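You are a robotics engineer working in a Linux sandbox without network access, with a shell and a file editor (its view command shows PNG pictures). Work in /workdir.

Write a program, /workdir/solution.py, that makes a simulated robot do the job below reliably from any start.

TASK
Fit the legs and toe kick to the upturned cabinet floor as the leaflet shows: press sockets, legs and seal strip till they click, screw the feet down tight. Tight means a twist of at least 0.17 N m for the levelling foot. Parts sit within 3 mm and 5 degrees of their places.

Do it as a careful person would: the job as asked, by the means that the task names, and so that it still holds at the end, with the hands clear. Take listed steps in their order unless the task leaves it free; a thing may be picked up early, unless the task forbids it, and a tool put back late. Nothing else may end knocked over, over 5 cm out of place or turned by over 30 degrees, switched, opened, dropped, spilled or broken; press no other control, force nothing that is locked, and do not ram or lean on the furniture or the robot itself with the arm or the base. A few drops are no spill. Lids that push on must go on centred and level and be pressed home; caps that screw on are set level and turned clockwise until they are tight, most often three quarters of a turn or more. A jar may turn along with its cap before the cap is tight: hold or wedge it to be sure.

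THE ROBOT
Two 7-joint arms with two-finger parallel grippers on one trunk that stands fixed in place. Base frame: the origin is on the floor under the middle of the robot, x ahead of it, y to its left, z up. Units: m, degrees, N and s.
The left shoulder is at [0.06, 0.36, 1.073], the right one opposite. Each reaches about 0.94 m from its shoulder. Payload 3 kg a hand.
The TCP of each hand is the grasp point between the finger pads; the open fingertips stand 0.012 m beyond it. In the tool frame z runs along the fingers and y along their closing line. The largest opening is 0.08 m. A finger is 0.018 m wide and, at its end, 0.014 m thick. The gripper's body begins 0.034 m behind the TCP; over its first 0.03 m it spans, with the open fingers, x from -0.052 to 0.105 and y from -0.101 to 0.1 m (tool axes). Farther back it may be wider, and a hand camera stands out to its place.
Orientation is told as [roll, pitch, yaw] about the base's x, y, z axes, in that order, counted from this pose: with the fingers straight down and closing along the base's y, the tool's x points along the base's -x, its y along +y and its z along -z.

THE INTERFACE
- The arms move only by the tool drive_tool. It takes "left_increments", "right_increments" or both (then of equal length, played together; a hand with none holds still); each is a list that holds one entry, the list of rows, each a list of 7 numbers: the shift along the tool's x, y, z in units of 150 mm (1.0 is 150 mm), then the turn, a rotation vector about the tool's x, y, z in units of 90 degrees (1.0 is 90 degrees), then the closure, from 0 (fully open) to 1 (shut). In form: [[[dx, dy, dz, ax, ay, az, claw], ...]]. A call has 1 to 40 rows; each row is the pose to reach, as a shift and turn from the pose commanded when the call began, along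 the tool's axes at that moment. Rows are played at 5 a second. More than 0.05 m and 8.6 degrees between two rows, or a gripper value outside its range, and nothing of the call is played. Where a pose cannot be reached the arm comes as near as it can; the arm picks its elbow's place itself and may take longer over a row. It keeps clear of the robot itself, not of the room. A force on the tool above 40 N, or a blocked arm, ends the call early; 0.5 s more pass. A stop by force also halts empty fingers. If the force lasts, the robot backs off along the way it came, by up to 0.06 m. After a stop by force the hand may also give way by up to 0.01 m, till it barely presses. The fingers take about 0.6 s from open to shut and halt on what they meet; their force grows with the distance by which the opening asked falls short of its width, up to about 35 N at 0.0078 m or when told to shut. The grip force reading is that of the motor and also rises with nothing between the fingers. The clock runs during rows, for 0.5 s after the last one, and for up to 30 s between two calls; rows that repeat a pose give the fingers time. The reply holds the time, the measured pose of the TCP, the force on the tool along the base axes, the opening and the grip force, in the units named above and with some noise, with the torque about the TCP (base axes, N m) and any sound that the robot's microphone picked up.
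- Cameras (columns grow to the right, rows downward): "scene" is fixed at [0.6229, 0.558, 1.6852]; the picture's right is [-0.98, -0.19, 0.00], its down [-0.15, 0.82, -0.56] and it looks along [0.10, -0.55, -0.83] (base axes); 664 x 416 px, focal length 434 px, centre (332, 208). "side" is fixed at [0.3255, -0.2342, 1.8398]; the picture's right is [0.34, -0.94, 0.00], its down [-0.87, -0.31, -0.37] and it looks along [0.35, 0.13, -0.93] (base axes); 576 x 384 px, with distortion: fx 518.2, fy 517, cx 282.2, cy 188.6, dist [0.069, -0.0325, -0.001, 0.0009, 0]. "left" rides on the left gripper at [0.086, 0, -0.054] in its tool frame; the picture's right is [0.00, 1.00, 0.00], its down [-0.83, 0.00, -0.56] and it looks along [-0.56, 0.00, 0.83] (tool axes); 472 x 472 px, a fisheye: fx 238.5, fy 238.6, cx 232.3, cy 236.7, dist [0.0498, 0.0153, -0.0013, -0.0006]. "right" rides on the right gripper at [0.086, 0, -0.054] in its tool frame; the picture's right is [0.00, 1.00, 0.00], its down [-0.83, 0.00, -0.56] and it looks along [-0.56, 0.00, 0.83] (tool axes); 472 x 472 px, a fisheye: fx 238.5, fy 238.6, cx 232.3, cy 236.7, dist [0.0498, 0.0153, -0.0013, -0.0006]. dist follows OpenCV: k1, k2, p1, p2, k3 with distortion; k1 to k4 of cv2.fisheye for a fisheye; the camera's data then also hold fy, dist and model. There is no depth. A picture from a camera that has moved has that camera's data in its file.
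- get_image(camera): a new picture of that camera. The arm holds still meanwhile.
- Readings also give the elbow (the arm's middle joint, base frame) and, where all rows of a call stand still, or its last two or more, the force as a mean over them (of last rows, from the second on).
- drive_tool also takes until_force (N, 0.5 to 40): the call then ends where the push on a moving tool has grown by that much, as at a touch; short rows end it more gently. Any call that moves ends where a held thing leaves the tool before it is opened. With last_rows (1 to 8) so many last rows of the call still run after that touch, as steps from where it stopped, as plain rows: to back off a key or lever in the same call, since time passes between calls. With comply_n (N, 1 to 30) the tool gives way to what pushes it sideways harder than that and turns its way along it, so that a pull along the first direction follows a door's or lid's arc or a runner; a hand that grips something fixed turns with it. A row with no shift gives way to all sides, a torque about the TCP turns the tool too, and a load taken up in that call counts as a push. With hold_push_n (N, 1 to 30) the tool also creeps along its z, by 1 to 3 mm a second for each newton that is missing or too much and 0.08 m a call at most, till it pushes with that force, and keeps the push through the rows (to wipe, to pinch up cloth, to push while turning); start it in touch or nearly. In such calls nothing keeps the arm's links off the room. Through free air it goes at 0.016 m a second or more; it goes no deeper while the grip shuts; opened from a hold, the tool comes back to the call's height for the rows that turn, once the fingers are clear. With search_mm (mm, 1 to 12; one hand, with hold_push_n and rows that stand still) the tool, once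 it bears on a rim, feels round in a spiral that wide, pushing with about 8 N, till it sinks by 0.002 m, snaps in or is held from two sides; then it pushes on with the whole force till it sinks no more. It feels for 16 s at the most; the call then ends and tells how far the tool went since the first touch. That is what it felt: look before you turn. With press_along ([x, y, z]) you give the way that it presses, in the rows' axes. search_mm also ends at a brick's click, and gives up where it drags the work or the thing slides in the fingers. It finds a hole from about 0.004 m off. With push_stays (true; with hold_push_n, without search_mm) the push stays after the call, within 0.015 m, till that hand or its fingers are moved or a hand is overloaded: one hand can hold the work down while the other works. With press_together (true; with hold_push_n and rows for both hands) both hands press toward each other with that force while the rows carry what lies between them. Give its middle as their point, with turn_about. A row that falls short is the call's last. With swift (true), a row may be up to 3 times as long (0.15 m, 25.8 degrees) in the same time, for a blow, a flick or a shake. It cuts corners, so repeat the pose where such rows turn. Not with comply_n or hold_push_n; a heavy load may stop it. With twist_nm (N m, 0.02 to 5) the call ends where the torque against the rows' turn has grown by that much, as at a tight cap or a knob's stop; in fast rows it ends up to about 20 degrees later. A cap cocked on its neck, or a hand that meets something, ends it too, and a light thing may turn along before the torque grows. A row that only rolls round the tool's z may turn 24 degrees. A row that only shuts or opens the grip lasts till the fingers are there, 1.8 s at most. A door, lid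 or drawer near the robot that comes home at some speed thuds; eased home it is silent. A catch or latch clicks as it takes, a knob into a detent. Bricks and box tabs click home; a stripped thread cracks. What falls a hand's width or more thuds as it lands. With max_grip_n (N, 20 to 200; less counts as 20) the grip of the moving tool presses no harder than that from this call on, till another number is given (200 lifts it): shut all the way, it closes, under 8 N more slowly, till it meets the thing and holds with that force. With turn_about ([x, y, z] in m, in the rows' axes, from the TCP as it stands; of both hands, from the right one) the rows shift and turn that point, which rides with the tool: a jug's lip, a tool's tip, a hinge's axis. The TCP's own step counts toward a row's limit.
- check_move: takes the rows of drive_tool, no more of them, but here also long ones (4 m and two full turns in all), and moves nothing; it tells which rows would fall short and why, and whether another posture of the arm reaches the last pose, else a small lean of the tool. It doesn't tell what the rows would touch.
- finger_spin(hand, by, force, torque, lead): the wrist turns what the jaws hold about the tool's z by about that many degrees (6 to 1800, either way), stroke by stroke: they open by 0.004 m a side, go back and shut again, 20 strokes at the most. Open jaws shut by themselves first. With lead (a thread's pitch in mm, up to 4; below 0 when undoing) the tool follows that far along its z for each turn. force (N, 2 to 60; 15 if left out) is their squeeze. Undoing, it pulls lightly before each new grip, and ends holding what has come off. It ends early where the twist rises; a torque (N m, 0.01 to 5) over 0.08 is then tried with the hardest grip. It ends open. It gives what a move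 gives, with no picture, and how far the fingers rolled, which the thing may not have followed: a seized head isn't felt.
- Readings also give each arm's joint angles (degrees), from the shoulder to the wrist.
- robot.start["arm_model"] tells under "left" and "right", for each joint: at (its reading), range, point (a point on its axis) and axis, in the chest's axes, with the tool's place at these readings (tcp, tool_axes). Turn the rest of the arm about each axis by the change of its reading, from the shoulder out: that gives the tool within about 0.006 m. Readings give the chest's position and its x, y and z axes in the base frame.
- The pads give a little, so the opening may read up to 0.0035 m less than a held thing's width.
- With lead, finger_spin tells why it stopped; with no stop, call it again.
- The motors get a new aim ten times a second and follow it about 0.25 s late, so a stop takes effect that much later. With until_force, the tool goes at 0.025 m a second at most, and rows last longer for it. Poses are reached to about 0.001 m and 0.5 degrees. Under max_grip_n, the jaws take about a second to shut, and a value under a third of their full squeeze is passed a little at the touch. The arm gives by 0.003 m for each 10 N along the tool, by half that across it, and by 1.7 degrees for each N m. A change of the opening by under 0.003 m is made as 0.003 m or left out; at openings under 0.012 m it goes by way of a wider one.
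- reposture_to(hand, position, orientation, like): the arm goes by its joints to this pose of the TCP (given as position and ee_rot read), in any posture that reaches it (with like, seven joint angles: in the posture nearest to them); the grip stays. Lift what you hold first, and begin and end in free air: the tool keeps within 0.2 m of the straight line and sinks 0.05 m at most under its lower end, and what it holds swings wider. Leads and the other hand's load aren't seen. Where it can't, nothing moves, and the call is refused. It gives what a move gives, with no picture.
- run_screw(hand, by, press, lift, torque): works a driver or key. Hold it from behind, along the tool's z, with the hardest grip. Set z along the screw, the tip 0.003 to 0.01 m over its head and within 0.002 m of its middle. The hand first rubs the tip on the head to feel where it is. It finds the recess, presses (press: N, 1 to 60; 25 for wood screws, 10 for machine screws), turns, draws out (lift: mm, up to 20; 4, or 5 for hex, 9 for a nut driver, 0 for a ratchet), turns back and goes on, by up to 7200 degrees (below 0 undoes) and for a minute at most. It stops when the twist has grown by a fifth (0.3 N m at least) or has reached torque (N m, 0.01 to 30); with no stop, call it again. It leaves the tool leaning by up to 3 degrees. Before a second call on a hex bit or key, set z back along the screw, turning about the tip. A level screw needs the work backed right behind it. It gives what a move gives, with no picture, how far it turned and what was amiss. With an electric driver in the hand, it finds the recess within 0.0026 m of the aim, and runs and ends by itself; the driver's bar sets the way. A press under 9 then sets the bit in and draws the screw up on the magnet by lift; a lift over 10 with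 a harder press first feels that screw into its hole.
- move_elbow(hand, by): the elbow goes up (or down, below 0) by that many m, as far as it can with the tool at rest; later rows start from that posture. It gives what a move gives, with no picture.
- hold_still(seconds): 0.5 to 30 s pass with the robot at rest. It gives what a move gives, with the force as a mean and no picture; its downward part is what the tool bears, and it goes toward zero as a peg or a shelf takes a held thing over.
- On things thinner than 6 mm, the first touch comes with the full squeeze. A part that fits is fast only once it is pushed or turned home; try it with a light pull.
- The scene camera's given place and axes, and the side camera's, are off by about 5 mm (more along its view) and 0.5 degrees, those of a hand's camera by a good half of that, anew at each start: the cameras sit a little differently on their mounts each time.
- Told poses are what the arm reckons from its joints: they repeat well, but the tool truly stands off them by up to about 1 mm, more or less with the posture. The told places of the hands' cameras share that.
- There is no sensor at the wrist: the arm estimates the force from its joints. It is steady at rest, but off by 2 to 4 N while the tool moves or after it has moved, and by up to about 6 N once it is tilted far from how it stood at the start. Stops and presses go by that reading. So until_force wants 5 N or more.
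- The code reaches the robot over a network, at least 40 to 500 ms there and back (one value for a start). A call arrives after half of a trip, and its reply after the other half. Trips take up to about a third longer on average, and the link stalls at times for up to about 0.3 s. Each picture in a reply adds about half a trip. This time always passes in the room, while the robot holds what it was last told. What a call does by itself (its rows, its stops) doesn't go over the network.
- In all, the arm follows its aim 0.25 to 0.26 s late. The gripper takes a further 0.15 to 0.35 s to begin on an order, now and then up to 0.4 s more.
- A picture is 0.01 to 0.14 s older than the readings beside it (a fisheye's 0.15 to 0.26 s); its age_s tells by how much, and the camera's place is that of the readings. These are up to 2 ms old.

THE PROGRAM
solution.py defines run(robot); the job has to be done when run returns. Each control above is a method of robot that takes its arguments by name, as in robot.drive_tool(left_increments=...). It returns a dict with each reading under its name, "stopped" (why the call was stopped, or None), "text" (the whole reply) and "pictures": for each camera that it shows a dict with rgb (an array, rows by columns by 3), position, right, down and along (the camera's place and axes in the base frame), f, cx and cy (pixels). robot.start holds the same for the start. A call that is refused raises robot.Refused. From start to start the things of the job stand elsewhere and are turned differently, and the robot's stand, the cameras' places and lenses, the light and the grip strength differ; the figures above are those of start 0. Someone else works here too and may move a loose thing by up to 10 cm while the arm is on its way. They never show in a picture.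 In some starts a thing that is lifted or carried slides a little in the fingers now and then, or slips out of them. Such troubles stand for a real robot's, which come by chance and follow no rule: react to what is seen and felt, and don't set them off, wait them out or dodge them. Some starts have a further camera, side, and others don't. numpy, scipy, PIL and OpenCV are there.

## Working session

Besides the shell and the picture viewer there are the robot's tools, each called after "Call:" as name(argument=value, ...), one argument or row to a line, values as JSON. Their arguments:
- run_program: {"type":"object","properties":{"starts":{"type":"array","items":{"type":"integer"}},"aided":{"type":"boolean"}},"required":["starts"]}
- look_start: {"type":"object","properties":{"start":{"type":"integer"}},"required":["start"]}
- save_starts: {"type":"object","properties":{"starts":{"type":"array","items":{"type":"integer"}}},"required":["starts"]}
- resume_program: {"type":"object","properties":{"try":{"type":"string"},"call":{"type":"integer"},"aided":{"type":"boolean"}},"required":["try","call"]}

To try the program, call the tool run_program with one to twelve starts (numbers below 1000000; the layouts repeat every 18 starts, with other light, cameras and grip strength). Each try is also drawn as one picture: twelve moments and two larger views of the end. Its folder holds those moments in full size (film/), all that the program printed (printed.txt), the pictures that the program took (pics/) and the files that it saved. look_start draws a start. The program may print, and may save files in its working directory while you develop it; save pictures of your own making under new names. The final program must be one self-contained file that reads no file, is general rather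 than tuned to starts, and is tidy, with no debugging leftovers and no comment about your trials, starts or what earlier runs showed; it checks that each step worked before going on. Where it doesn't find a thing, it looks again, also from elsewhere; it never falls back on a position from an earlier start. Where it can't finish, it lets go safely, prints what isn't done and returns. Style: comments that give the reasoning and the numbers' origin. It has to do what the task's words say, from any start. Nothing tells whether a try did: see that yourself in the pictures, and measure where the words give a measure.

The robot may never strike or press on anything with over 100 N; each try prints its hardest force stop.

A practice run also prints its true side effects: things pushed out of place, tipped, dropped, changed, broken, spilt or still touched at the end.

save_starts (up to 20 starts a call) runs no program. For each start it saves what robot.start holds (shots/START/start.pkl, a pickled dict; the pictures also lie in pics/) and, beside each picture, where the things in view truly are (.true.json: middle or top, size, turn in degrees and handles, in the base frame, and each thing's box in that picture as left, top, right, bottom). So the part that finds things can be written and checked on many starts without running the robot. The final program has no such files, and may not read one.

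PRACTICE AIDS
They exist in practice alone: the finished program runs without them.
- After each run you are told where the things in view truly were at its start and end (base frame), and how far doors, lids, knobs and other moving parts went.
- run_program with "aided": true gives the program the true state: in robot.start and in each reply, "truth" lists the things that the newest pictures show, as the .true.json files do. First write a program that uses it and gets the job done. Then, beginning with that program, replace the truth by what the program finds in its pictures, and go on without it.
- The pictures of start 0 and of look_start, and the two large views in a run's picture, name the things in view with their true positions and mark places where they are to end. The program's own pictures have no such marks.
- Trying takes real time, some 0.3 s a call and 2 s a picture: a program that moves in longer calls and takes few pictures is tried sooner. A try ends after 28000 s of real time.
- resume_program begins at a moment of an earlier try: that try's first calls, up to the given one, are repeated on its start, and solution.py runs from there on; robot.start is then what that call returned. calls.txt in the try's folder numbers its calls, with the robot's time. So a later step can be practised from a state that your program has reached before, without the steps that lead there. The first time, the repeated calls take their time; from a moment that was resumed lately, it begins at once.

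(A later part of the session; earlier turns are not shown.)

```bash
cd /workdir/dev; cat src/00_header.py src/10_geometry.py src/20_parts.py
```

```text
"""Fits sockets, legs, toe kick, feet and seal strip to the upturned cabinet floor, in the leaflet's order.

Only the hands' cameras are used. They are calibrated on the panel's peg holes, the parts are found by
colour, and their poses are measured by fitting the outlines of simple models to the edges in the pictures.

The job goes on in small steps, each chosen from what is then held and known: take a part, hand it over or
lay it down to get a better hold, rake it in if it lies out of reach, fit it. Every step is checked: a part
is looked at before it is gripped and again in the jaws, a push fit has to click, the toe kick has to sink
to the panel, and a foot has to hold against the twist and be seen on its seat. A step that fails raises
Trouble; the hands then back off, what has gone astray is looked for, and the next step is chosen anew.
"""
import contextlib
import copy
import dataclasses
import functools
import itertools

import cv2
import numpy as np
from scipy.ndimage import gaussian_filter1d, maximum_filter1d, uniform_filter
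from scipy.optimize import differential_evolution, least_squares
from scipy.spatial import ConvexHull, cKDTree
from scipy.spatial.transform import Rotation

# ---------------------------------------------------------------------------------------------
# Geometry. A pose is a 4 x 4 matrix; lengths are in metres and angles in degrees.
# ---------------------------------------------------------------------------------------------
MM = 0.001
X, Y, Z = np.eye(3)


def shift(offset):
    pose = np.eye(4)
    pose[:3, 3] = offset
    return pose


def spin(axis, degrees, about=(0, 0, 0)):
    """A turn round an axis through a point."""
    pose = np.eye(4)
    pose[:3, :3] = cv2.Rodrigues(np.radians(degrees) * np.asarray(axis, float))[0]
    pose[:3, 3] = about - pose[:3, :3] @ about
    return pose


def inverse(pose):
    return np.linalg.inv(pose)


def apply(pose, points):
    return np.asarray(points) @ pose[:3, :3].T + pose[:3, 3]


def place(pose):
    return pose[:3, 3].copy()


def norm(vectors):
    return np.linalg.norm(vectors, axis=-1)


def unit(vectors):
    return vectors / (norm(vectors)[..., None] + 1e-12)


def wrap(degrees, period=360):
    return (degrees + period / 2) % period - period / 2


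def bearing(vector):
    """Its direction as seen from above."""
    return np.degrees(np.arctan2(vector[1], vector[0]))


def angle(a, b):
    return np.degrees(np.arccos(np.clip(unit(a) @ unit(b), -1, 1)))


def rotation_vector(pose):
    return Rotation.from_matrix(pose[:3, :3]).as_rotvec(degrees=True)


def swing(a, b, about=(0, 0, 0)):
    """The shortest turn that takes direction a to direction b."""
    return spin(unit(np.cross(a, b)), angle(a, b), about)


def nudge(step, about=(0, 0, 0)):
    """Six numbers, a shift and a rotation vector, as a pose."""
    return shift(step[:3]) @ spin(step[3:], 1, about)


def apart(a, b):
    """How far two poses are from each other, in metres and in degrees."""
    return norm(place(a) - place(b)), norm(rotation_vector(inverse(a) @ b))


class Solid:
    """The convex hull of some points (mm). Every shape is made of a few of these."""

    def __init__(self, points):
        points = np.asarray(points, float) * MM
        hull = ConvexHull(points)
        self.corners, self.centre = points[hull.vertices], points[hull.vertices].mean(0)
        self.facets, self.facet_planes = points[hull.simplices], hull.equations
        planes = np.unique(hull.equations.round(7), axis=0)
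        self.normals, self.offsets = planes[:, :3], -planes[:, 3]
        self.neighbours, self.radius = hull.neighbors, norm(self.corners - self.centre).max()

    def may_hide(self, eye, other):
        """A quick test: do the balls round the two overlap, as seen from the eye?"""
        a, b = self.centre - eye, other.centre - eye
        far_a, far_b = (a @ a) ** 0.5, (b @ b) ** 0.5
        between = a / far_a - b / far_b
        return (between @ between) ** 0.5 < 1.5 * (self.radius / far_a + other.radius / far_b)

    def gap(self, points):
        """Distance from the outside, a little too small off the edges; below 0 inside."""
        return (points @ self.normals.T - self.offsets).max(-1)

    def entry(self, eye, points, grow):
        """Where each ray from the eye (or its own eye) enters; 1 is at its point, a miss infinite."""
        slope = (points - eye) @ self.normals.T + 1e-12
        reach = (self.offsets + grow - eye @ self.normals.T) / slope
        enter = np.where(slope < 0, reach, 0).max(-1)
        leave = np.where(slope > 0, reach, np.inf).min(-1)
        return np.where(enter < leave, enter, np.inf)

    def rim(self, eye, spacing):
        """Points on the edges between facets seen and unseen, and the way out at each."""
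        seen = self.facet_planes @ np.r_[eye, 1] > 0
        facet, opposite = np.nonzero(seen[:, None] & ~seen[self.neighbours])
        start = self.facets[facet, (opposite + 1) % 3]
        run = self.facets[facet, (opposite + 2) % 3] - start
        ends = np.cumsum(norm(run))
        marks = np.arange(spacing / 2, norm(run).sum(), spacing)
        edge = np.searchsorted(ends, marks)
        points = start[edge] + run[edge] * (1 - (ends[edge] - marks) / norm(run)[edge])[:, None]
        out = unit(np.cross(points - eye, run[edge]))
        return points, out * np.sign(((points - self.centre) * out).sum(1))[:, None]

    @functools.cache
    def skin(self, spacing):
        """Points all over the surface, about one to a cube of that size, and the corners."""
        points = []
        for facet in self.facets:
            count = int(2 * norm(facet - facet[[1, 2, 0]]).max() / spacing) + 1
            i, j = np.triu_indices(count + 1)
            points.append(np.c_[i, j - i, count - j] / count @ facet)
        points = np.concatenate(points)
        outer_first = points[np.argsort(-norm(points - self.centre))]
        _, first = np.unique((outer_first / spacing).round(), axis=0, return_index=True)
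        return outer_first[first]


def box(x, y, z, chamfer=0):
    """Each of x, y and z is a range, or the half width of a centred one."""
    ranges = np.array([r if np.ndim(r) else (-r, r) for r in (x, y, z)], float)
    inner = ranges + [chamfer, -chamfer]
    return Solid([corner for axis in np.eye(3, dtype=bool)
                  for corner in itertools.product(*np.where(axis[:, None], ranges, inner))])


def lathe(*profile, x=0, y=0, sides=36):
    """A body of revolution about z, from (radius, height) pairs."""
    turn = np.arange(sides) * 2 * np.pi / sides
    return Solid([(x + r * np.cos(t), y + r * np.sin(t), z) for r, z in profile for t in turn])


class Thing:
    """Solids at a pose. A part also has its Kind and, in the jaws, the Grip by which it is held."""

    def __init__(self, solids, pose, kind=None, grip=None):
        self.solids, self.pose, self.kind, self.grip = solids, pose, kind, grip
        self.corners = np.concatenate([solid.corners for solid in solids])
        self.local_centre = (self.corners.min(0) + self.corners.max(0)) / 2
        self.radius = norm(self.corners - self.local_centre).max()

    @property
    def centre(self):
        return apply(self.pose, self.local_centre)

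    def at(self, pose):
        twin = copy.copy(self)
        twin.pose = pose
        return twin

    def heights(self):
        """Of its lowest and its highest point."""
        z = apply(self.pose, self.corners)[:, 2]
        return z.min(), z.max()

    def gap(self, points, within):
        """The least distance to any of the points, or `within` if that is less."""
        near = apply(inverse(self.pose), points[norm(points - self.centre) < self.radius + within])
        return min(solid.gap(near).min(initial=within) for solid in self.solids)

    def entry(self, eye, points, grow=0.0):
        back = inverse(self.pose)
        eye, points = apply(back, eye), apply(back, points)
        return np.min([solid.entry(eye, points, grow) for solid in self.solids], axis=0)

    def outline(self, eye, spacing):
        """Points on the silhouette as seen from the eye, and the way out at each."""
        eye = apply(inverse(self.pose), eye)
        rims = []
        for solid in self.solids:
            points, out = solid.rim(eye, spacing)
            free = np.ones(len(points), bool)
            for other in self.solids:
                if other is not solid and other.may_hide(eye, solid):
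                    free &= np.isinf(other.entry(eye, points + 0.2 * MM * out, 0))
            rims.append((points[free], out[free]))
        points, out = (np.concatenate(column) for column in zip(*rims))
        return apply(self.pose, points), out @ self.pose[:3, :3].T

    def skin(self, spacing):
        return apply(self.pose, np.concatenate([solid.skin(spacing) for solid in self.solids]))

    def core(self):
        """Points well inside the main solid."""
        main = self.solids[0]
        return apply(self.pose, 0.7 * main.skin(6 * MM) + 0.3 * main.centre)


# ---------------------------------------------------------------------------------------------
# The parts, the cabinet floor and the hand. All sizes (mm) are measured from close pictures.
# A part's frame has its origin at the middle of its underside, as it stands when fitted.
# ---------------------------------------------------------------------------------------------
@dataclasses.dataclass(eq=False)
class Grip:
    """A way for the jaws to hold a part."""
    width: float        # between the jaws
    handles: list       # places for the pads' middle
    run: np.ndarray     # how far from there they may be, either way, if need be
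    across: np.ndarray  # the line along which the jaws close
    step: int = 360     # all this repeats after such a turn about z; 15 stands for a round place


@dataclasses.dataclass(eq=False)
class Kind:
    name: str
    count: int
    solids: list        # the main one comes first
    period: int         # it fits the same after this turn about z; 0: after any turn
    shade: tuple        # least and most brightness, as a share of the bench's
    seat: float         # height of its origin over the panel once fitted
    entry: float        # how far above that it first meets anything
    bears: float        # and how far above that it rests till it is pressed or screwed home
    rests: list         # the turns from upright in which it lies still on a flat top, upright first
    grips: list         # the one by which it is fitted comes first
    delivered: int = 0  # the rest in which it is laid out

    def at(self, pose, grip=None):
        return Thing(self.solids, pose, self, grip or self.grips[0])

    def resting(self, rest, spot, yaw=0):
        """The part lying so, with its middle over a spot of the ground."""
        thing = self.at(spin(Z, yaw) @ rest)
        return thing.at(shift(spot - thing.centre * [1, 1, 0] - thing.heights()[0] * Z) @ thing.pose)


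PEGS = list(itertools.product((-16, 16), repeat=2))     # under a socket's plate
CLIP_X, CLIP_Y = 95, 38                                 # the clips' middles, along the toe kick and off it


def clip(x):
    """One of the toe kick's C-shaped clips, with its stem and its plate."""
    ring = [Solid([(x + r * np.cos(t), CLIP_Y + r * np.sin(t), z) for r in (16.8, 19.7)
                   for t in np.radians([start, start + 19]) for z in (44, 56)])
            for start in range(47, 313, 19)]
    return ring + [box((x - 6, x + 6), (8, 20), (44, 56)), box((x - 19, x + 19), (8, 10), (36, 63))]


# The slanting rests follow from the sizes: plate and collar, stem and disc, edge and clips.
SOCKET = Kind('socket', 4, [box(25.5, 25.5, (10.5, 17.7), 1.4), lathe((20.4, 15), (20.4, 40))]
              + [lathe((3.3, 0), (4.3, 2), (4.3, 11), x=x, y=y, sides=8) for x, y in PEGS],
              period=90, shade=(0, 1.0), seat=-10, entry=10, bears=2,
              rests=[spin(Y, turn) for turn in (0, 102, 180)],
              grips=[Grip(40.5, [30 * Z], 8 * Z, Y, 15), Grip(51, [12 * Z, (-14, 0, 13)], 8 * X, Y, 90)])
# A lying leg is taken near its plain end, which leaves room for the other hand; one that lies
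# crosswise at the edge of the arm's reach, from end to end.
LEG = Kind('leg', 4, [lathe((14.4, 0), (16.1, 1.7), (16.1, 58.8), (13.4, 62.2)),
                      lathe((10.7, 61), (10.7, 73), (9.7, 74))],
           period=0, shade=(0.5, 5), seat=8, entry=22, bears=2.5,
           rests=[spin(Y, turn) for turn in (0, 90)], delivered=1,
           grips=[Grip(32, [49 * Z], 10 * Z, Y, 15), Grip(32, [16 * Z], 25 * Z, Y, 10),
                  Grip(74, [37 * Z], 0 * Z, Z)])
# A foot is held by the rim of its disc, by its stem, or from end to end.
FOOT = Kind('foot', 4, [lathe((25.2, 19), (25.4, 30.6), (24.8, 32)),
                        lathe((14.7, 0), (15.6, 0.9), (15.6, 20))],
            period=0, shade=(0, 1.3), seat=70, entry=12, bears=9,
            rests=[spin(Y, turn) for turn in (0, 62, 90, 180)],
            grips=[Grip(50, [26 * Z], 4 * Z, Y, 15), Grip(31, [6 * Z], 3 * Z, Y, 15),
                   Grip(32, [(12, 0, 16)], 4 * X, Z, 90)])
# The toe kick is held by its top edge, across the middle of a clip, or by its bottom edge.
BOARD = Kind('toe kick', 1, [box(134, 8, (0, 80))] + clip(CLIP_X) + clip(-CLIP_X),
             period=360, shade=(0.3, 6), seat=0, entry=38, bears=0,
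             rests=[spin(X, turn) for turn in (0, -41.5, 90)],
             grips=[Grip(16, [63 * Z, 66 * Z], 70 * X, Y),
                    Grip(41, [(x, CLIP_Y, 50) for x in (CLIP_X, -CLIP_X)], 2 * Z, X),
                    Grip(16, [15 * Z], 110 * X, Y)])
# The strip is taken off its middle: the camera is then right over an end, and sees any slide. On its
# way down it passes the front feet with 2 mm to spare, so its entry is at their tops.
STRIP = Kind('seal strip', 1, [box(134, 10.3, (0, 13)), box(134, 1.5, (12, 21))],
             period=180, shade=(0.3, 4), seat=70.3, entry=32, bears=2,
             rests=[spin(X, turn) for turn in (0, 90, 138)],
             grips=[Grip(20.5, [(46, 0, 9), (-46, 0, 9)], 75 * X, Y),
                    Grip(21, [(46, 0, 10.5), (-46, 0, 10.5)], 75 * X, Z),
                    Grip(23.5, [(46, 0, 6.5), (-46, 0, 6.5)], 75 * X, spin(X, 48)[:3, 1], 180)])
# The same with its channel, for telling which way up it is.
HOLLOW_STRIP = [box(134, (8.3, 10.3), (0, 13)), box(134, (-10.3, -8.3), (0, 13)), box(134, 10.3, (10.5, 13)),
                STRIP.solids[1]]
KINDS = [SOCKET, LEG, BOARD, FOOT, STRIP]       # in the leaflet's order
# The far stations come first, so that a leaning hand never has to reach over a taller part.
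STEPS = [(kind, station) for kind in KINDS for station in (range(4) if kind.count > 1 else [None])]

# The panel's frame: origin at the middle of its top, x away from its front edge. A station is the
# place for a socket, with its leg and foot. Four blocks on the bench hold the panel's corners.
PANEL = [box(125, 134, (-18, 0))]
STATIONS = np.array([(86, 95, 0), (86, -95, 0), (-44, 95, 0), (-44, -95, 0)]) * MM
HOLES = np.array([station + np.array([x, y, 0]) * MM for station in STATIONS for x, y in PEGS])
HOLE = [lathe((4.7, -0.1), (4.7, 0), sides=24)]
CORNER_BLOCKS = [box(sorted((85 * x, 140 * x)), sorted((95 * y, 149 * y)), (-18, -3))
                 for x in (1, -1) for y in (1, -1)]

# The leaflet's stand is a wedge; its origin is at the middle of its front edge.
LEAFLET = [Solid([(x, y, z) for x, z in ((0, 0), (193, 0), (193, 265)) for y in (-210, 210)])]


@functools.cache
def hand_solids(opening):
    """The hand in the tool frame at an opening in whole mm, from the gripper's data and pictures of
    it. The first five solids, fingers and body, are those that its own camera sees."""
    half = opening / 2
    solids = []
    for side in (1, -1):
        solids.append(box(9, sorted((side * half, side * (half + 14))), (-5, 12.5)))
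        solids.append(Solid([(x, side * (half + y), z) for x in (-11, 11)
                             for y, z in ((0, -5), (14, -5), (27, -20), (27, -34), (0, -34))]))
    body = Solid([(side * x, y, z) for side in (1, -1) for y in (-102, 102)
                  for x, z in ((21, -34), (33, -100))])
    plug, camera, stay = (box((-52, -25), 17, (-80, -45)), box((74, 108), 16, (-85, -48)),
                          box((30, 80), 10, (-100, -70)))
    wrist, knob = lathe((48, -260), (48, -100), sides=16), box(95, 28, (-150, -115))
    return solids + [body, plug, camera, stay, wrist, knob]
```

```bash
cd /workdir/dev; sed -n 1,330p src/60_job.py
```

```text
# ---------------------------------------------------------------------------------------------
# The job.
# ---------------------------------------------------------------------------------------------
# Where a hand stands to look the bench over, three views at a time: how far ahead of the panel's
# middle and aside of it, and the hand's yaw and pitch. The last round is for the panel itself.
ROUNDS = [((-0.03, 0.31, 0, 10), (0.13, 0.31, 0, 0), (0.07, 0.36, -75, 10)),
          ((-0.10, 0.22, 20, 15), (0.12, 0.37, -30, 5), (-0.02, 0.37, -110, 10)),
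          ((-0.05, 0.07, 0, 10), (0.02, 0.10, -80, 10), (-0.10, 0.0, 25, 20))]


def aligned(thing, seat):
    """The least motion that takes the part to the seat, given its symmetry."""
    motion = shift(place(seat) - place(thing.pose)) @ swing(thing.pose[:3, 2], seat[:3, 2], place(thing.pose))
    if thing.kind.period:
        off = bearing((inverse(seat) @ motion @ thing.pose)[:, 0])
        motion = spin(seat[:3, 2], -wrap(off, thing.kind.period), place(seat)) @ motion
    return motion


class Job:
    """One arm works at a time, while the other waits at its side of the bench."""

    def __init__(self, robot):
        readings = dict(robot.start)
        self.arms = self.left, self.right = [Arm(robot, readings, name) for name in ('left', 'right')]
        self.active = self.right    # the arm that last set out
        self.world = None
        self.first_views = []       # of the bench as it was at first
        self.first_things = []      # and what they show that is no clutter
        self.unseen = 0             # how many parts the last search left unfound
        self.misses = 0             # failed attempts with the present hold on a part
        self.fruitless = 0          # searches in a row that gave nothing to take
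        self.doubted = []           # places where a close look or the jaws did not bear a find out

    def partner(self, arm):
        return self.right if arm is self.left else self.left

    # ----- Getting about

    def route(self, arm, goal):
        """Over whatever is in the way, with 20 mm of room or else with less; if need be, bowed toward
        the robot to get round the leaflet, or to the left to turn the hand clear of the wall."""
        if self.world is None:
            return arm.move(goal)
        cloud, straight = self.world.cloud(), arm.path([goal])
        detours = [[shift(-inward * X) @ straight[(len(straight) - 1) // 2]] for inward in (0, 0.06, 0.12)]
        detours += [[shift(aside) @ arm.aim, shift(aside) @ goal] for aside in (0.1 * Y, 0.1 * (Y - X))]
        with arm.heading_for(goal):
            for room, detour in itertools.product((0.02, 0.008, LEAST_ROOM), detours):
                way = self.world.overpass(arm, [arm.aim] + arm.path([*detour, goal], pace=0.019), cloud, room)
                if way:
                    return arm.move(*way, goal)
            raise Trouble(f'no free way for the {arm.name} arm')

    def park(self, arm):
        """High at its own side; the right arm has less room there, for the wall."""
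        home = shift([0.60, 0.56, 1.02] if arm is self.left else [0.64, -0.43, 1.03]) @ tool(0)
        if apart(arm.pose, home)[0] > 0.01:
            self.route(arm, home)

    def travel(self, arm, goal):
        self.park(self.partner(arm))
        self.active = arm
        self.route(arm, goal)

    def look_from(self, arm, pose):
        self.travel(arm, arm.within_reach(pose, 0.69))
        return arm.look()

    # ----- Finding things

    def find_panel(self):
        """The panel's rough pose from its 16 peg holes, whose spacing also tells its height. The four
        views cover what both arms can reach."""
        for x, y in ((0.51, -0.15), (0.58, 0.0), (0.58, -0.3), (0.45, -0.05)):
            view = self.look_from(self.right, shift([x, y, 1.08]) @ tool(0))
            for below in (0.34, 0.36, 0.32, 0.38, 0.30, 0.40, 0.28):
                middle = np.array([x + 0.17, y, 1.08 - below])
                panel, count = match_panel(find_holes(view, middle, 0.3))
                if count >= 13:
                    return panel
        raise Trouble('the cabinet floor was not found')

    def calibrate_hand(self, arm, rough):
        """Finds how the camera sits on this hand, and returns the panel's pose as it sees it. The views
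        are turned against each other, which tells the camera's offset from the panel's."""
        views = []
        for ahead, aside, yaw, pitch, distance in (
                (-0.01, -0.07, 0, 10, 0.26), (-0.01, 0.07, 0, 10, 0.26), (-0.01, 0.03, 50, 10, 0.22),
                (0.04, 0.03, -10, 0, 0.20), (-0.03, 0.02, -70, 10, 0.22), (-0.01, 0.03, -150, 15, 0.24)):
            point = apply(rough, [ahead, aside * arm.side, 0])
            views.append(self.look_from(arm, aimed(point, yaw * arm.side, pitch, distance)))
        found = calibrate(views, rough)
        if found:
            # Pictures leave 2 mm of doubt between the camera's height and the panel's: feel it.
            touch = shift(apply(found[1], [-0.08, 0.02 * arm.side, FINGERTIP])) @ tool(-45 * arm.side)
            arm.closure = 1
            arm.move(raised(touch, 0.05), raised(touch, 0.012))
            touched = arm.feel(raised(touch, -0.012), force=5) > 3 * MM
            found = touched and calibrate(views, found[1], arm.pose[2, 3] - FINGERTIP)
            arm.move(raised(touch, 0.02))
            arm.closure = 0
            arm.move(raised(touch, 0.2))
        if not found:
            raise Trouble(f'the {arm.name} camera could not be set up on the peg holes')
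        arm.mount, panel = found
        return panel

    def survey(self, arm, panel, stands):
        return [self.look_from(arm, shift(place(panel) + [ahead, aside * arm.side, 0.25])
                               @ tool(yaw * arm.side, pitch))
                for ahead, aside, yaw, pitch in stands]

    def collect(self, views, side, on_panel=False, as_delivered=False):
        """The lacking parts that the views show on that side of the bench, with their support."""
        world, bench = self.world, self.world.bench
        span = sorted(world.panel[1, 3] + side * np.array((-0.15, 0.2) if on_panel else (0.1, 0.6)))
        area = np.array([[bench.low[0], max(span[0], bench.low[1] - 0.02)], [bench.high[0], span[1]]])
        grounds = [bench.height, world.panel[2, 3]] if on_panel else [bench.height]
        kinds = [kind for kind in KINDS if world.lacking(kind)]
        models = [kind.resting(rest, ground * Z) for kind in kinds for ground in grounds
                  for rest in ([kind.rests[kind.delivered]] if as_delivered else kind.rests)]
        return find_parts(views, models, world.guesses() if on_panel else [], area, bench,
                          world.loose + world.fixtures(), [] if as_delivered else kinds)

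    def is_doubted(self, thing):
        return any(norm(thing.centre - centre) < 0.015 for centre in self.doubted)

    def adopt(self, found):
        """Takes the best finds for the lacking parts. One that lies in what was taken for clutter
        has to be a sure find, and the clutter is then mapped anew."""
        world = self.world
        for thing in sorted(found, key=found.get, reverse=True):
            cluttered = thing.gap(world.clutter, 1) <= 0
            on_leg = [station for station in range(4) if thing.kind is FOOT
                      and apart(thing.pose, world.seat(FOOT, station))[0] < 0.015]
            if on_leg:      # it may have caught the thread, and must not be lifted then
                world.note_fitted(FOOT, on_leg[0], FOOT.bears * MM)
            elif world.lacking(thing.kind) and (found[thing] > 0.75 or not cluttered):
                world.loose = [other for other in world.loose if not overlap(thing, other)] + [thing]
                if cluttered:
                    self.first_things.append(copy.copy(thing))
                    world.clutter = find_clutter(self.first_views, world.bench, self.first_things)

    def set_up(self):
        """Calibrates both hands and maps the bench, the parts and whatever else stands there."""
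        self.left.drift = np.zeros(3)
        panel = self.calibrate_hand(self.right, self.find_panel())
        views = {self.right: self.survey(self.right, panel, ROUNDS[0])}
        self.left.drift = place(self.calibrate_hand(self.left, panel)) - place(panel)
        views[self.left] = self.survey(self.left, panel, ROUNDS[0])
        self.first_views = views[self.left] + views[self.right]
        bench = Bench(panel, self.first_views)
        self.world = world = World(bench, find_leaflet(self.first_views, bench))
        self.adopt({thing: support for arm in self.arms
                    for thing, support in self.collect(views[arm], arm.side, as_delivered=True).items()})
        self.first_things = [copy.copy(thing) for thing in world.loose + world.fixtures()]
        world.clutter = find_clutter(self.first_views, bench, self.first_things)

    def search(self, kind, station):
        """Looks over the bench again, nearest places first, while a part that has gone astray is
        not found or none of the kind is known."""
        world = self.world
        here = (place(self.active.pose) - place(world.panel))[1]
        rounds = sorted(itertools.product(self.arms, ROUNDS),
                        key=lambda entry: abs(entry[0].side * entry[1][0][1] - here)
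                        + 0.2 * (entry[1] is ROUNDS[1]))
        doubtful = {}       # what was not borne out before counts only if nothing else turns up
        for arm, stands in rounds:
            if sum(map(world.lacking, KINDS)) <= self.unseen and (
                    (kind, station) in world.fitted or any(thing.kind is kind for thing in world.loose)):
                break
            views = self.survey(arm, world.panel, stands)
            world.review(views)
            found = self.collect(views, arm.side, stands is ROUNDS[2])
            doubtful.update({thing: found.pop(thing) for thing in list(found) if self.is_doubted(thing)})
            self.adopt(found)
        self.adopt(doubtful)
        self.unseen = sum(map(world.lacking, KINDS))

    # ----- Choosing how

    def onward(self, arm, held, station, cloud):
        """The cost of getting a held part to its seat without laying it down."""
        if angle(held.pose[:3, 2], -Z) < 40 and held.grip is held.kind.grips[0]:
            return self.world.seating(arm, held, station, cloud)[0]
        return 10 + self.world.passing(arm, self.partner(arm), held, station, cloud)[0]

    def choose_grasp(self, things, ways, station=..., limit=np.inf):
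        """The cheapest of the ways to take one of the things. If a station is given, the part has
        to get there without being laid down, and that counts too."""
        world, options, known, best = self.world, [], {}, None
        for thing, arm in itertools.product(things, self.arms):
            cloud = world.cloud(without=thing)
            for grasp in itertools.chain(*(ways(arm, thing, grip) for grip in thing.kind.grips)):
                upright = station is not ... and is_upright(thing)
                options.append((grasp.cost + (world.seating(arm, grasp.held, station)[0] if upright else 0),
                                grasp, cloud))
        for least, grasp, cloud in sorted(options, key=lambda option: option[0]):
            if least >= limit:
                break
            grasp.cost += world.hindrance(grasp, cloud)
            if grasp.cost < limit and station is not ...:
                # Grasps that hold the part alike, but for its symmetry, go on alike.
                pose, period = grasp.held.pose, grasp.thing.kind.period
                key = (grasp.arm, grasp.held.grip, *pose[:3, 2].round(2), *place(pose).round(3),
                       period and round(bearing(pose[1, :3])) % period)
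                if key not in known:
                    known[key] = self.onward(grasp.arm, grasp.held, station, cloud)
                grasp.cost += known[key]
            if grasp.cost < limit:
                best, limit = grasp, grasp.cost
        return best

    def choose_laying(self, arm, station, ways):
        """The way to set the held part down from which it can be taken on best. Long parts find
        room on the left, whose parts are fitted first."""
        world, kind = self.world, arm.held.kind
        aside = 0.25 if arm.held.radius > 0.1 else 0.25 * arm.side
        near = place(world.panel) + ([0, 0, 0] if kind is SOCKET else [-0.03, aside, 0])
        best, limit = None, 100
        for count, way in enumerate(itertools.islice(world.layings(arm, arm.held, near), 0, 72, 3)):
            grasp = self.choose_grasp([way[1]], ways, station, limit)
            if grasp:
                best, limit = way, grasp.cost
            elif best is None:
                best = way
            if limit < 25 + 5 * count:
                break
        best = best or next(world.layings(arm, arm.held, near, tipping=True), None)
        if best is None:
            raise Trouble(f'no place to lay the {kind.name} down')
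        return best

    # ----- Handling

    def check_hold(self, arm, view=None):
        """Measures how the part sits in the fingers. A leg held across shows this hand's camera
        little but its end, so that is left to the other hand's."""
        if view or arm.held.kind is not LEG or abs(arm.held.pose[2, 2]) > 0.7:
            view = view or arm.look()
            others = [] if apart(view.hand.pose, arm.pose)[0] < MM else [hand(arm.pose, arm.opening)]
            holds = rolled(arm.held, arm.opening) if arm.held.kind is STRIP else [arm.held]
            load, support = max((fit_held(view, held.at(arm.pose @ held.pose), arm.pose, others)
                                 for held in holds), key=lambda fit: shading_seen(view, fit[0]))
            if support > 0.5:
                arm.held = load.at(inverse(arm.pose) @ load.pose)

    def close_in(self, grasp):
        """From the hover pose to the part, and grips it."""
        arm = grasp.arm
        with arm.heading_for(grasp.pose):
            if arm.feel(grasp.pose, pace=0.005, force=7) > 2 * MM:
                raise Trouble(f'the {arm.name} hand met something on its way to the {grasp.thing.kind.name}')
            arm.grip(grasp.held, square=grasp.square and grasp.thing.kind is not STRIP)
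        self.misses = 0 if grasp.square else 2
        if not grasp.square:
            arm.held = squared_up(arm.held, arm.opening)

    def confirm(self, grasp):
        """Checks from close by that the part is still there, and measures it anew."""
        thing, world, view = grasp.thing, self.world, grasp.arm.look()
        others = [other for other in world.loose + world.fixtures() if other is not thing]
        measured, support = judge([view], thing, others)
        world.review([view])
        # Grey on white has faint edges. So what a new search has found again is believed on less.
        if support < (0.3 if self.is_doubted(thing) else 0.55):
            self.doubted.append(thing.centre)
            world.loose = [other for other in world.loose if other is not thing]
            raise Trouble(f'the {thing.kind.name} is not where it was')
        thing.pose = measured.pose
        if world.hindrance(grasp, world.cloud(without=thing)) == np.inf:
            raise Trouble(f'there is less room round the {thing.kind.name} than it seemed')

    def take(self, grasp):
        arm, world = grasp.arm, self.world
        arm.closure = 1 - grasp.opening / OPEN
        with arm.heading_for(grasp.pose):
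            self.travel(arm, grasp.hover)
            self.confirm(grasp)
            arm.move(backed(grasp.pose, 0.045))
        world.loose = [other for other in world.loose if other is not grasp.thing]
        self.doubted.append(grasp.thing.centre)     # till the jaws have found it there
        self.close_in(grasp)
        self.doubted.pop()
        arm.move(*world.lifting(arm), pace=0.015)
        self.check_hold(arm)

    def let_go(self, arm):
        if arm.held:
            arm.open(min(arm.opening + PLAY, OPEN))
        arm.move(backed(arm.aim, HOVER), pace=0.02)

    def hand_over(self, giver, pose, grasp):
        """Passes the part to the other hand, which takes it by its top: so a lying leg is stood up."""
        taker = grasp.arm
        self.travel(giver, pose)
        taker.closure = 1 - grasp.opening / OPEN
        self.route(taker, backed(grasp.pose, 0.11))
        taker.move(backed(grasp.pose, 0.05))
        self.check_hold(giver, taker.look())
        grasp.thing.pose = inverse(aligned(giver.load, grasp.thing.pose)) @ grasp.thing.pose
        givers = hand(giver.pose, giver.opening + PLAY).skin(6 * MM)
        if apart(taker.pose, grasp.pose)[1] > 25 or hand(grasp.pose, grasp.opening).gap(givers, 0.01) < 2 * MM:
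            raise Trouble(f'the {grasp.thing.kind.name} has slid in the {giver.name} hand')
        taker.move(backed(grasp.pose, 0.04))
        self.close_in(grasp)
        self.let_go(giver)
        self.park(giver)
        self.active = taker
        self.check_hold(taker)

    def lay_down(self, arm, station=..., ways=square_grasps):
        """Lowers the held part till it touches, at a place from which it can be taken in those ways."""
        pose, laid = self.choose_laying(arm, station, ways)
        self.travel(arm, raised(pose, 0.03))
        arm.feel(raised(pose, -8 * MM), force=5)
        self.world.loose.append(laid)
        self.let_go(arm)

    def take_rake(self, arm):
        """Takes the seal strip as a rake. As a rule it first has to be laid where that can be done."""
        ways = functools.partial(rake_grasps, arm)
        for _ in range(4):
            strips = [thing for thing in self.world.loose if thing.kind is STRIP]
            grasp = self.choose_grasp(strips, ways)
            if grasp:
                return self.take(grasp)
```

```bash
cd /workdir/dev; sed -n 331,600p src/60_job.py
```

```text
            grasp = (self.choose_grasp(strips, square_grasps)
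                     or self.choose_grasp(strips, self.world.awkward_grasps))
            if grasp:
                self.take(grasp)
                self.lay_down(grasp.arm, ways=ways)
        raise Trouble('a part is out of reach, and there is nothing to draw it in with')

    def rake(self, things):
        """Draws in a part that lies beyond the fingers' reach."""
        world = self.world
        far = [thing for thing in things if thing.centre[0] > world.panel[0, 3] + 0.15 and thing.radius < 0.1]
        for thing, arm in itertools.product(far, self.arms):
            stroke = world.raking(arm, RAKE, thing)
            if stroke:
                break
        else:
            raise Trouble('no part of the next kind is in sight and in reach')
        self.take_rake(arm)
        self.travel(arm, raised(stroke[0], 0.06))
        self.check_hold(arm)
        stroke = world.raking(arm, arm.held, thing)
        if stroke is None:
            raise Trouble('the seal strip has slid in the fingers')
        arm.move(raised(stroke[0], 0.05))
        arm.feel(stroke[0], pace=0.005, force=7)
        arm.feel(stroke[1], force=8)
        arm.move(raised(arm.aim, 0.06), pace=0.015)
        self.fruitless = 0

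    # ----- Fitting

    def sight_seat(self, view, kind, station, hidden_by):
        """The part's seat as this picture shows it. The same picture shows the held part, so the
        errors of arm and camera drop out."""
        world = self.world
        holes = [Thing(HOLE, world.panel @ shift(hole)) for number, hole in enumerate(HOLES)
                 if (SOCKET, number // 4) not in world.fitted]
        seat = world.seat(kind, station)
        fit = Fit([view], holes + world.assembly(), [2 * MM, 2 * MM, 0.5 * MM, 0, 0, 0.5],
                  shift(place(seat)), hidden_by + world.loose, windows=(3, 2, 1.2, 0.8))
        if fit.support < 0.4:       # a poor picture: the panel's last measure has to do
            return seat
        # The panel has 2 mm of play between its corner blocks; the bench keeps its height.
        world.bench.panel = raised(fit.motion @ world.panel, -fit.step[2])
        return fit.motion @ seat

    def set_on(self, arm, station, pose):
        """Lines the part up over its seat and lowers it till it bears. Returns the seated pose."""
        kind = arm.held.kind
        above = (kind.entry + 12) * MM
        self.travel(arm, raised(pose, above))
        for _ in range(3):
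            view = arm.look()
            self.check_hold(arm, view)
            pose = aligned(arm.load, self.sight_seat(view, kind, station, [arm.load])) @ arm.pose
            distance, turn = apart(arm.pose, raised(pose, above))
            if turn > 12 or self.world.room([pose], arm.opening, self.world.cloud(), least=MM) < MM:
                raise Trouble(f'the {kind.name} has slid in the {arm.name} hand')
            if distance < 2.5 * MM and turn < 1.5:
                break
            arm.move(raised(pose, above))
        arm.heard = ''
        arm.feel(raised(pose, above - 8 * MM), raised(pose, -MM))
        if arm.pose[2, 3] - pose[2, 3] > (kind.bears + 2.5) * MM:       # caught on a rim: feel round
            arm.press([arm.aim] * 10, 10, search_mm=4)
        return pose

    def press_home(self, arm, pose):
        """Presses the part till it clicks, first with the 30 N that the robot can hold. The strip clicks
        only within 2 mm of its place, and nothing guides it lengthwise, so it is also tried a little to
        either side."""
        kind, lengthwise = arm.held.kind, arm.load.pose[:3, 0]
        for offset in (0, 1.5, -1.5, 3, -3, 4.5, -4.5) if kind is STRIP else (0,):
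            if kind is STRIP and 'snap' not in arm.heard:
                slide = (place(pose) - place(arm.pose)) @ lengthwise + offset * MM
                arm.drive([shift(slide * lengthwise + MM * Z) @ arm.pose] * 3)
            if 'snap' not in arm.heard:
                arm.press([arm.aim] * 10, 30)
            for _ in range(5):      # beyond 30 N, in steps of about 4 N up to the robot's own stop
                if 'snap' in arm.heard or arm.drive([shift(2.2 * MM * arm.downward()) @ arm.aim] * 3):
                    break
            arm.press([arm.aim] * 5, 2)     # eases off before the jaws open
            if 'snap' in arm.heard:
                return
            if arm.pose[2, 3] - pose[2, 3] > (kind.bears + 3) * MM:     # it is not even in its seat
                break
        raise Trouble(f'the {kind.name} did not click')

    def stroke(self, arm, station, span):
        """Turns the gripped foot clockwise under a light push, as far as the hand has room, and
        lets go. Returns how high the foot then stands and the twist that it held against."""
        world, start, axis = self.world, arm.aim, place(arm.load.pose)
        foot, arm.held = arm.held, None     # once on its thread it is never lifted: the leg would come too
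        turned, stopped = 0, None
        while turned < span - 12 and not stopped:
            # 90 degrees a call, so that the push is taken up anew as the foot sinks.
            turns = np.linspace(turned, min(turned + 90, span - 12), 13)[1:]
            level = raised(start, arm.pose[2, 3] - start[2, 3])
            stopped = arm.press([spin(Z, -turn, axis) @ level for turn in turns], 5, twist_nm=0.5)
            turned = turns[-1]
        # The wrist's own friction blurs its torque by 0.2 N m. So the pads are wound on till they
        # slip on a tight foot, and the twist is what the reading drops by as they let go.
        arm.drive([spin(Z, -turn, axis) @ arm.aim for turn in (3, 6, 9, 12, 12, 12)])
        proud = (arm.pose @ foot.pose)[2, 3] - world.seat(FOOT, station)[2, 3]
        twist = arm.reading('wrist_torque')[2]
        arm.open(clearing(foot))
        world.note_fitted(FOOT, station, proud)
        return proud, twist - arm.reading('wrist_torque')[2]

    def sight_foot(self, view, station):
        """How far above its seat the picture shows a foot that stands on its leg."""
        world = self.world
        foot = FOOT.at(raised(world.seat(FOOT, station), 4 * MM))
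        others = world.assembly(set(world.fitted) - {(FOOT, station)})
        fit = Fit([view], [foot], [MM / 2, MM / 2, 5 * MM, 0, 0, 0], foot.pose, others)
        world.note_fitted(FOOT, station, 4 * MM + fit.step[2])
        return 4 * MM + fit.step[2]

    def screw_down(self, station):
        """Tightens a foot that stands on its leg, stroke by stroke, from the roomiest hold."""
        world = self.world
        foot = world.fitted.pop((FOOT, station))
        cloud = world.cloud()
        world.fitted[FOOT, station] = foot
        holds = [(arm, from_above(FOOT, 0, pitch)) for arm in self.arms for pitch in range(-30, 31, 5)]
        arm, held = min(holds, key=lambda hold: world.seating(*hold, station, cloud)[0]
                        + 10 * (hold[0] is not self.active))
        cost, start, span = world.seating(arm, held, station, cloud)
        if cost == np.inf:
            raise Trouble('there is no room to turn the foot')
        axis, proud = place(world.seat(FOOT, station)), foot.pose[2, 3] - FOOT.seat * MM
        arm.closure = 1 - clearing(held) / OPEN
        # The thread's pitch is 3 mm, so three turns take the foot home; six are allowed.
        for _ in range(6 * 360 // (span - 12) + 1):
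            lifted = raised(start, proud + 4 * MM)
            ways = [spin(Z, -turn, axis) @ lifted for turn in np.arange(0, span + 1, 6.5)]
            nearest = min(range(len(ways)), key=lambda i: apart(ways[i], arm.aim)[1])
            if np.less(apart(ways[nearest], arm.aim), (8 * MM, 8)).all():
                arm.move(*ways[nearest::-1], raised(start, proud))      # back round the foot
            else:
                self.travel(arm, backed(raised(start, proud), HOVER))
                arm.feel(raised(start, proud), pace=0.005, force=7)
            del world.fitted[FOOT, station]     # till the jaws have found it there
            # Under 25 N of grip the pads slip at about 0.5 N m, which spares the thread.
            arm.grip(FOOT.at(inverse(arm.pose) @ raised(start, proud) @ held.pose), force=25)
            proud, twist = self.stroke(arm, station, span)
            if twist > 0.26:        # the 0.17 N m asked for, and three times the reading's noise
                self.let_go(arm)
                proud = self.sight_foot(arm.look(), station)    # a jammed foot would feel tight too
                if proud < 3 * MM:
                    return
        raise Trouble('the foot does not get tight')

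    def install(self, arm, station, pose, span):
        """Puts the held part on its seat. A foot gets its first stroke, which makes the thread catch."""
        kind = arm.held.kind
        pose = self.set_on(arm, station, pose)
        proud = arm.pose[2, 3] - pose[2, 3]
        if kind is FOOT:
            self.stroke(arm, station, span)
            return
        if kind is not BOARD:
            self.press_home(arm, pose)
        elif proud > 5 * MM:        # its clips just slide down the legs
            raise Trouble('the toe kick does not go on')
        self.world.note_fitted(kind, station)
        self.world.done.add((kind, station))
        self.let_go(arm)

    def advance(self, kind, station):
        """Does the next step toward having a part of that kind home at the station."""
        world = self.world
        arm = next((arm for arm in self.arms if arm.held), None)
        if arm is None:
            self.search(kind, station)
            if (kind, station) in world.fitted:
                self.screw_down(station)
                return world.done.add((kind, station))
            # What has fallen on the panel comes first: it may be in the way there.
            things = [thing for thing in world.loose if thing.kind is kind]
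            things = [thing for thing in things if world.bench.on_panel(thing.centre)] or things
            grasp = (self.choose_grasp(things, square_grasps, station)
                     or self.choose_grasp(things, square_grasps)
                     or self.choose_grasp(things, world.awkward_grasps))
            self.fruitless = 0 if grasp else self.fruitless + 1
            if grasp:
                return self.take(grasp)
            try:
                return self.rake(things)
            finally:        # moved or not, they are looked for anew
                world.loose, self.unseen = [thing for thing in world.loose if thing not in things], 0
        if arm.held.kind is not kind:
            return self.lay_down(arm)
        cloud = world.cloud()
        if self.misses < 2:     # else a fresh hold is the likeliest cure
            cost, pose, span = world.seating(arm, arm.held, station, cloud)
            if cost < np.inf:
                return self.install(arm, station, pose, span)
            # Two hands fit on a part only if the first has it from the side or from below.
            if angle(arm.held.pose[:3, 2], -Z) > 40 or arm.held.grip is not kind.grips[0]:
                cost, pose, grasp = world.passing(arm, self.partner(arm), arm.held, station, cloud)
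                if cost < np.inf:
                    return self.hand_over(arm, pose, grasp)
        return self.lay_down(arm, station)

    def back_off(self):
        """Gets both hands clear of whatever they were at: the empty ones first."""
        self.misses += 1
        for arm in sorted(self.arms, key=lambda arm: arm.held is not None):
            with contextlib.suppress(Trouble):
                if arm.held:
                    arm.move(raised(arm.aim, 0.05))
                elif arm.pose[2, 3] < 1.0:
                    arm.open(min(max(arm.opening + 0.01, 0.035), OPEN))
                    arm.move(backed(arm.aim, 0.05))
            with contextlib.suppress(Trouble):
                arm.right_wrist()

    def persist(self, step, finished, attempts):
        """Repeats the step till the condition holds, backing off from whatever goes wrong. That
        includes a fit that breaks down on a picture with nothing usable in it."""
        for _ in range(attempts):
            try:
                step()
            except (Trouble, ValueError, ArithmeticError, IndexError) as trouble:
                print(f'Trouble: {trouble}.')
                self.back_off()
            if finished():
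                return True
        return False

    def work(self):
        """The leaflet's steps in their order. A part takes three steps or so if all goes well; it is
        given up after twenty, or after three searches in vain, and then nothing is fitted over the gap."""
        if self.persist(self.set_up, lambda: self.world, 3):
            for step in STEPS:
                self.persist(lambda: self.advance(*step),
                             lambda: step in self.world.done or self.fruitless > 2, 20)
                if step not in self.world.done:
                    break

    def leave(self):
        """Puts down what is still held, takes the hands clear, and tells what is not done."""
        for arm in self.arms:
            if arm.held:
                self.persist(lambda: self.lay_down(arm), lambda: not arm.held, 3)
            self.persist(lambda: self.park(arm), lambda: arm.pose[2, 3] > 1.0, 3)
        undone = [kind.name for kind, station in STEPS
                  if not self.world or (kind, station) not in self.world.done]
        print('Not done: ' + ', '.join(undone) + '.' if undone else 'All parts are fitted.')


def run(robot):
    job = Job(robot)
    try:
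        job.work()
    finally:
        job.leave()
```

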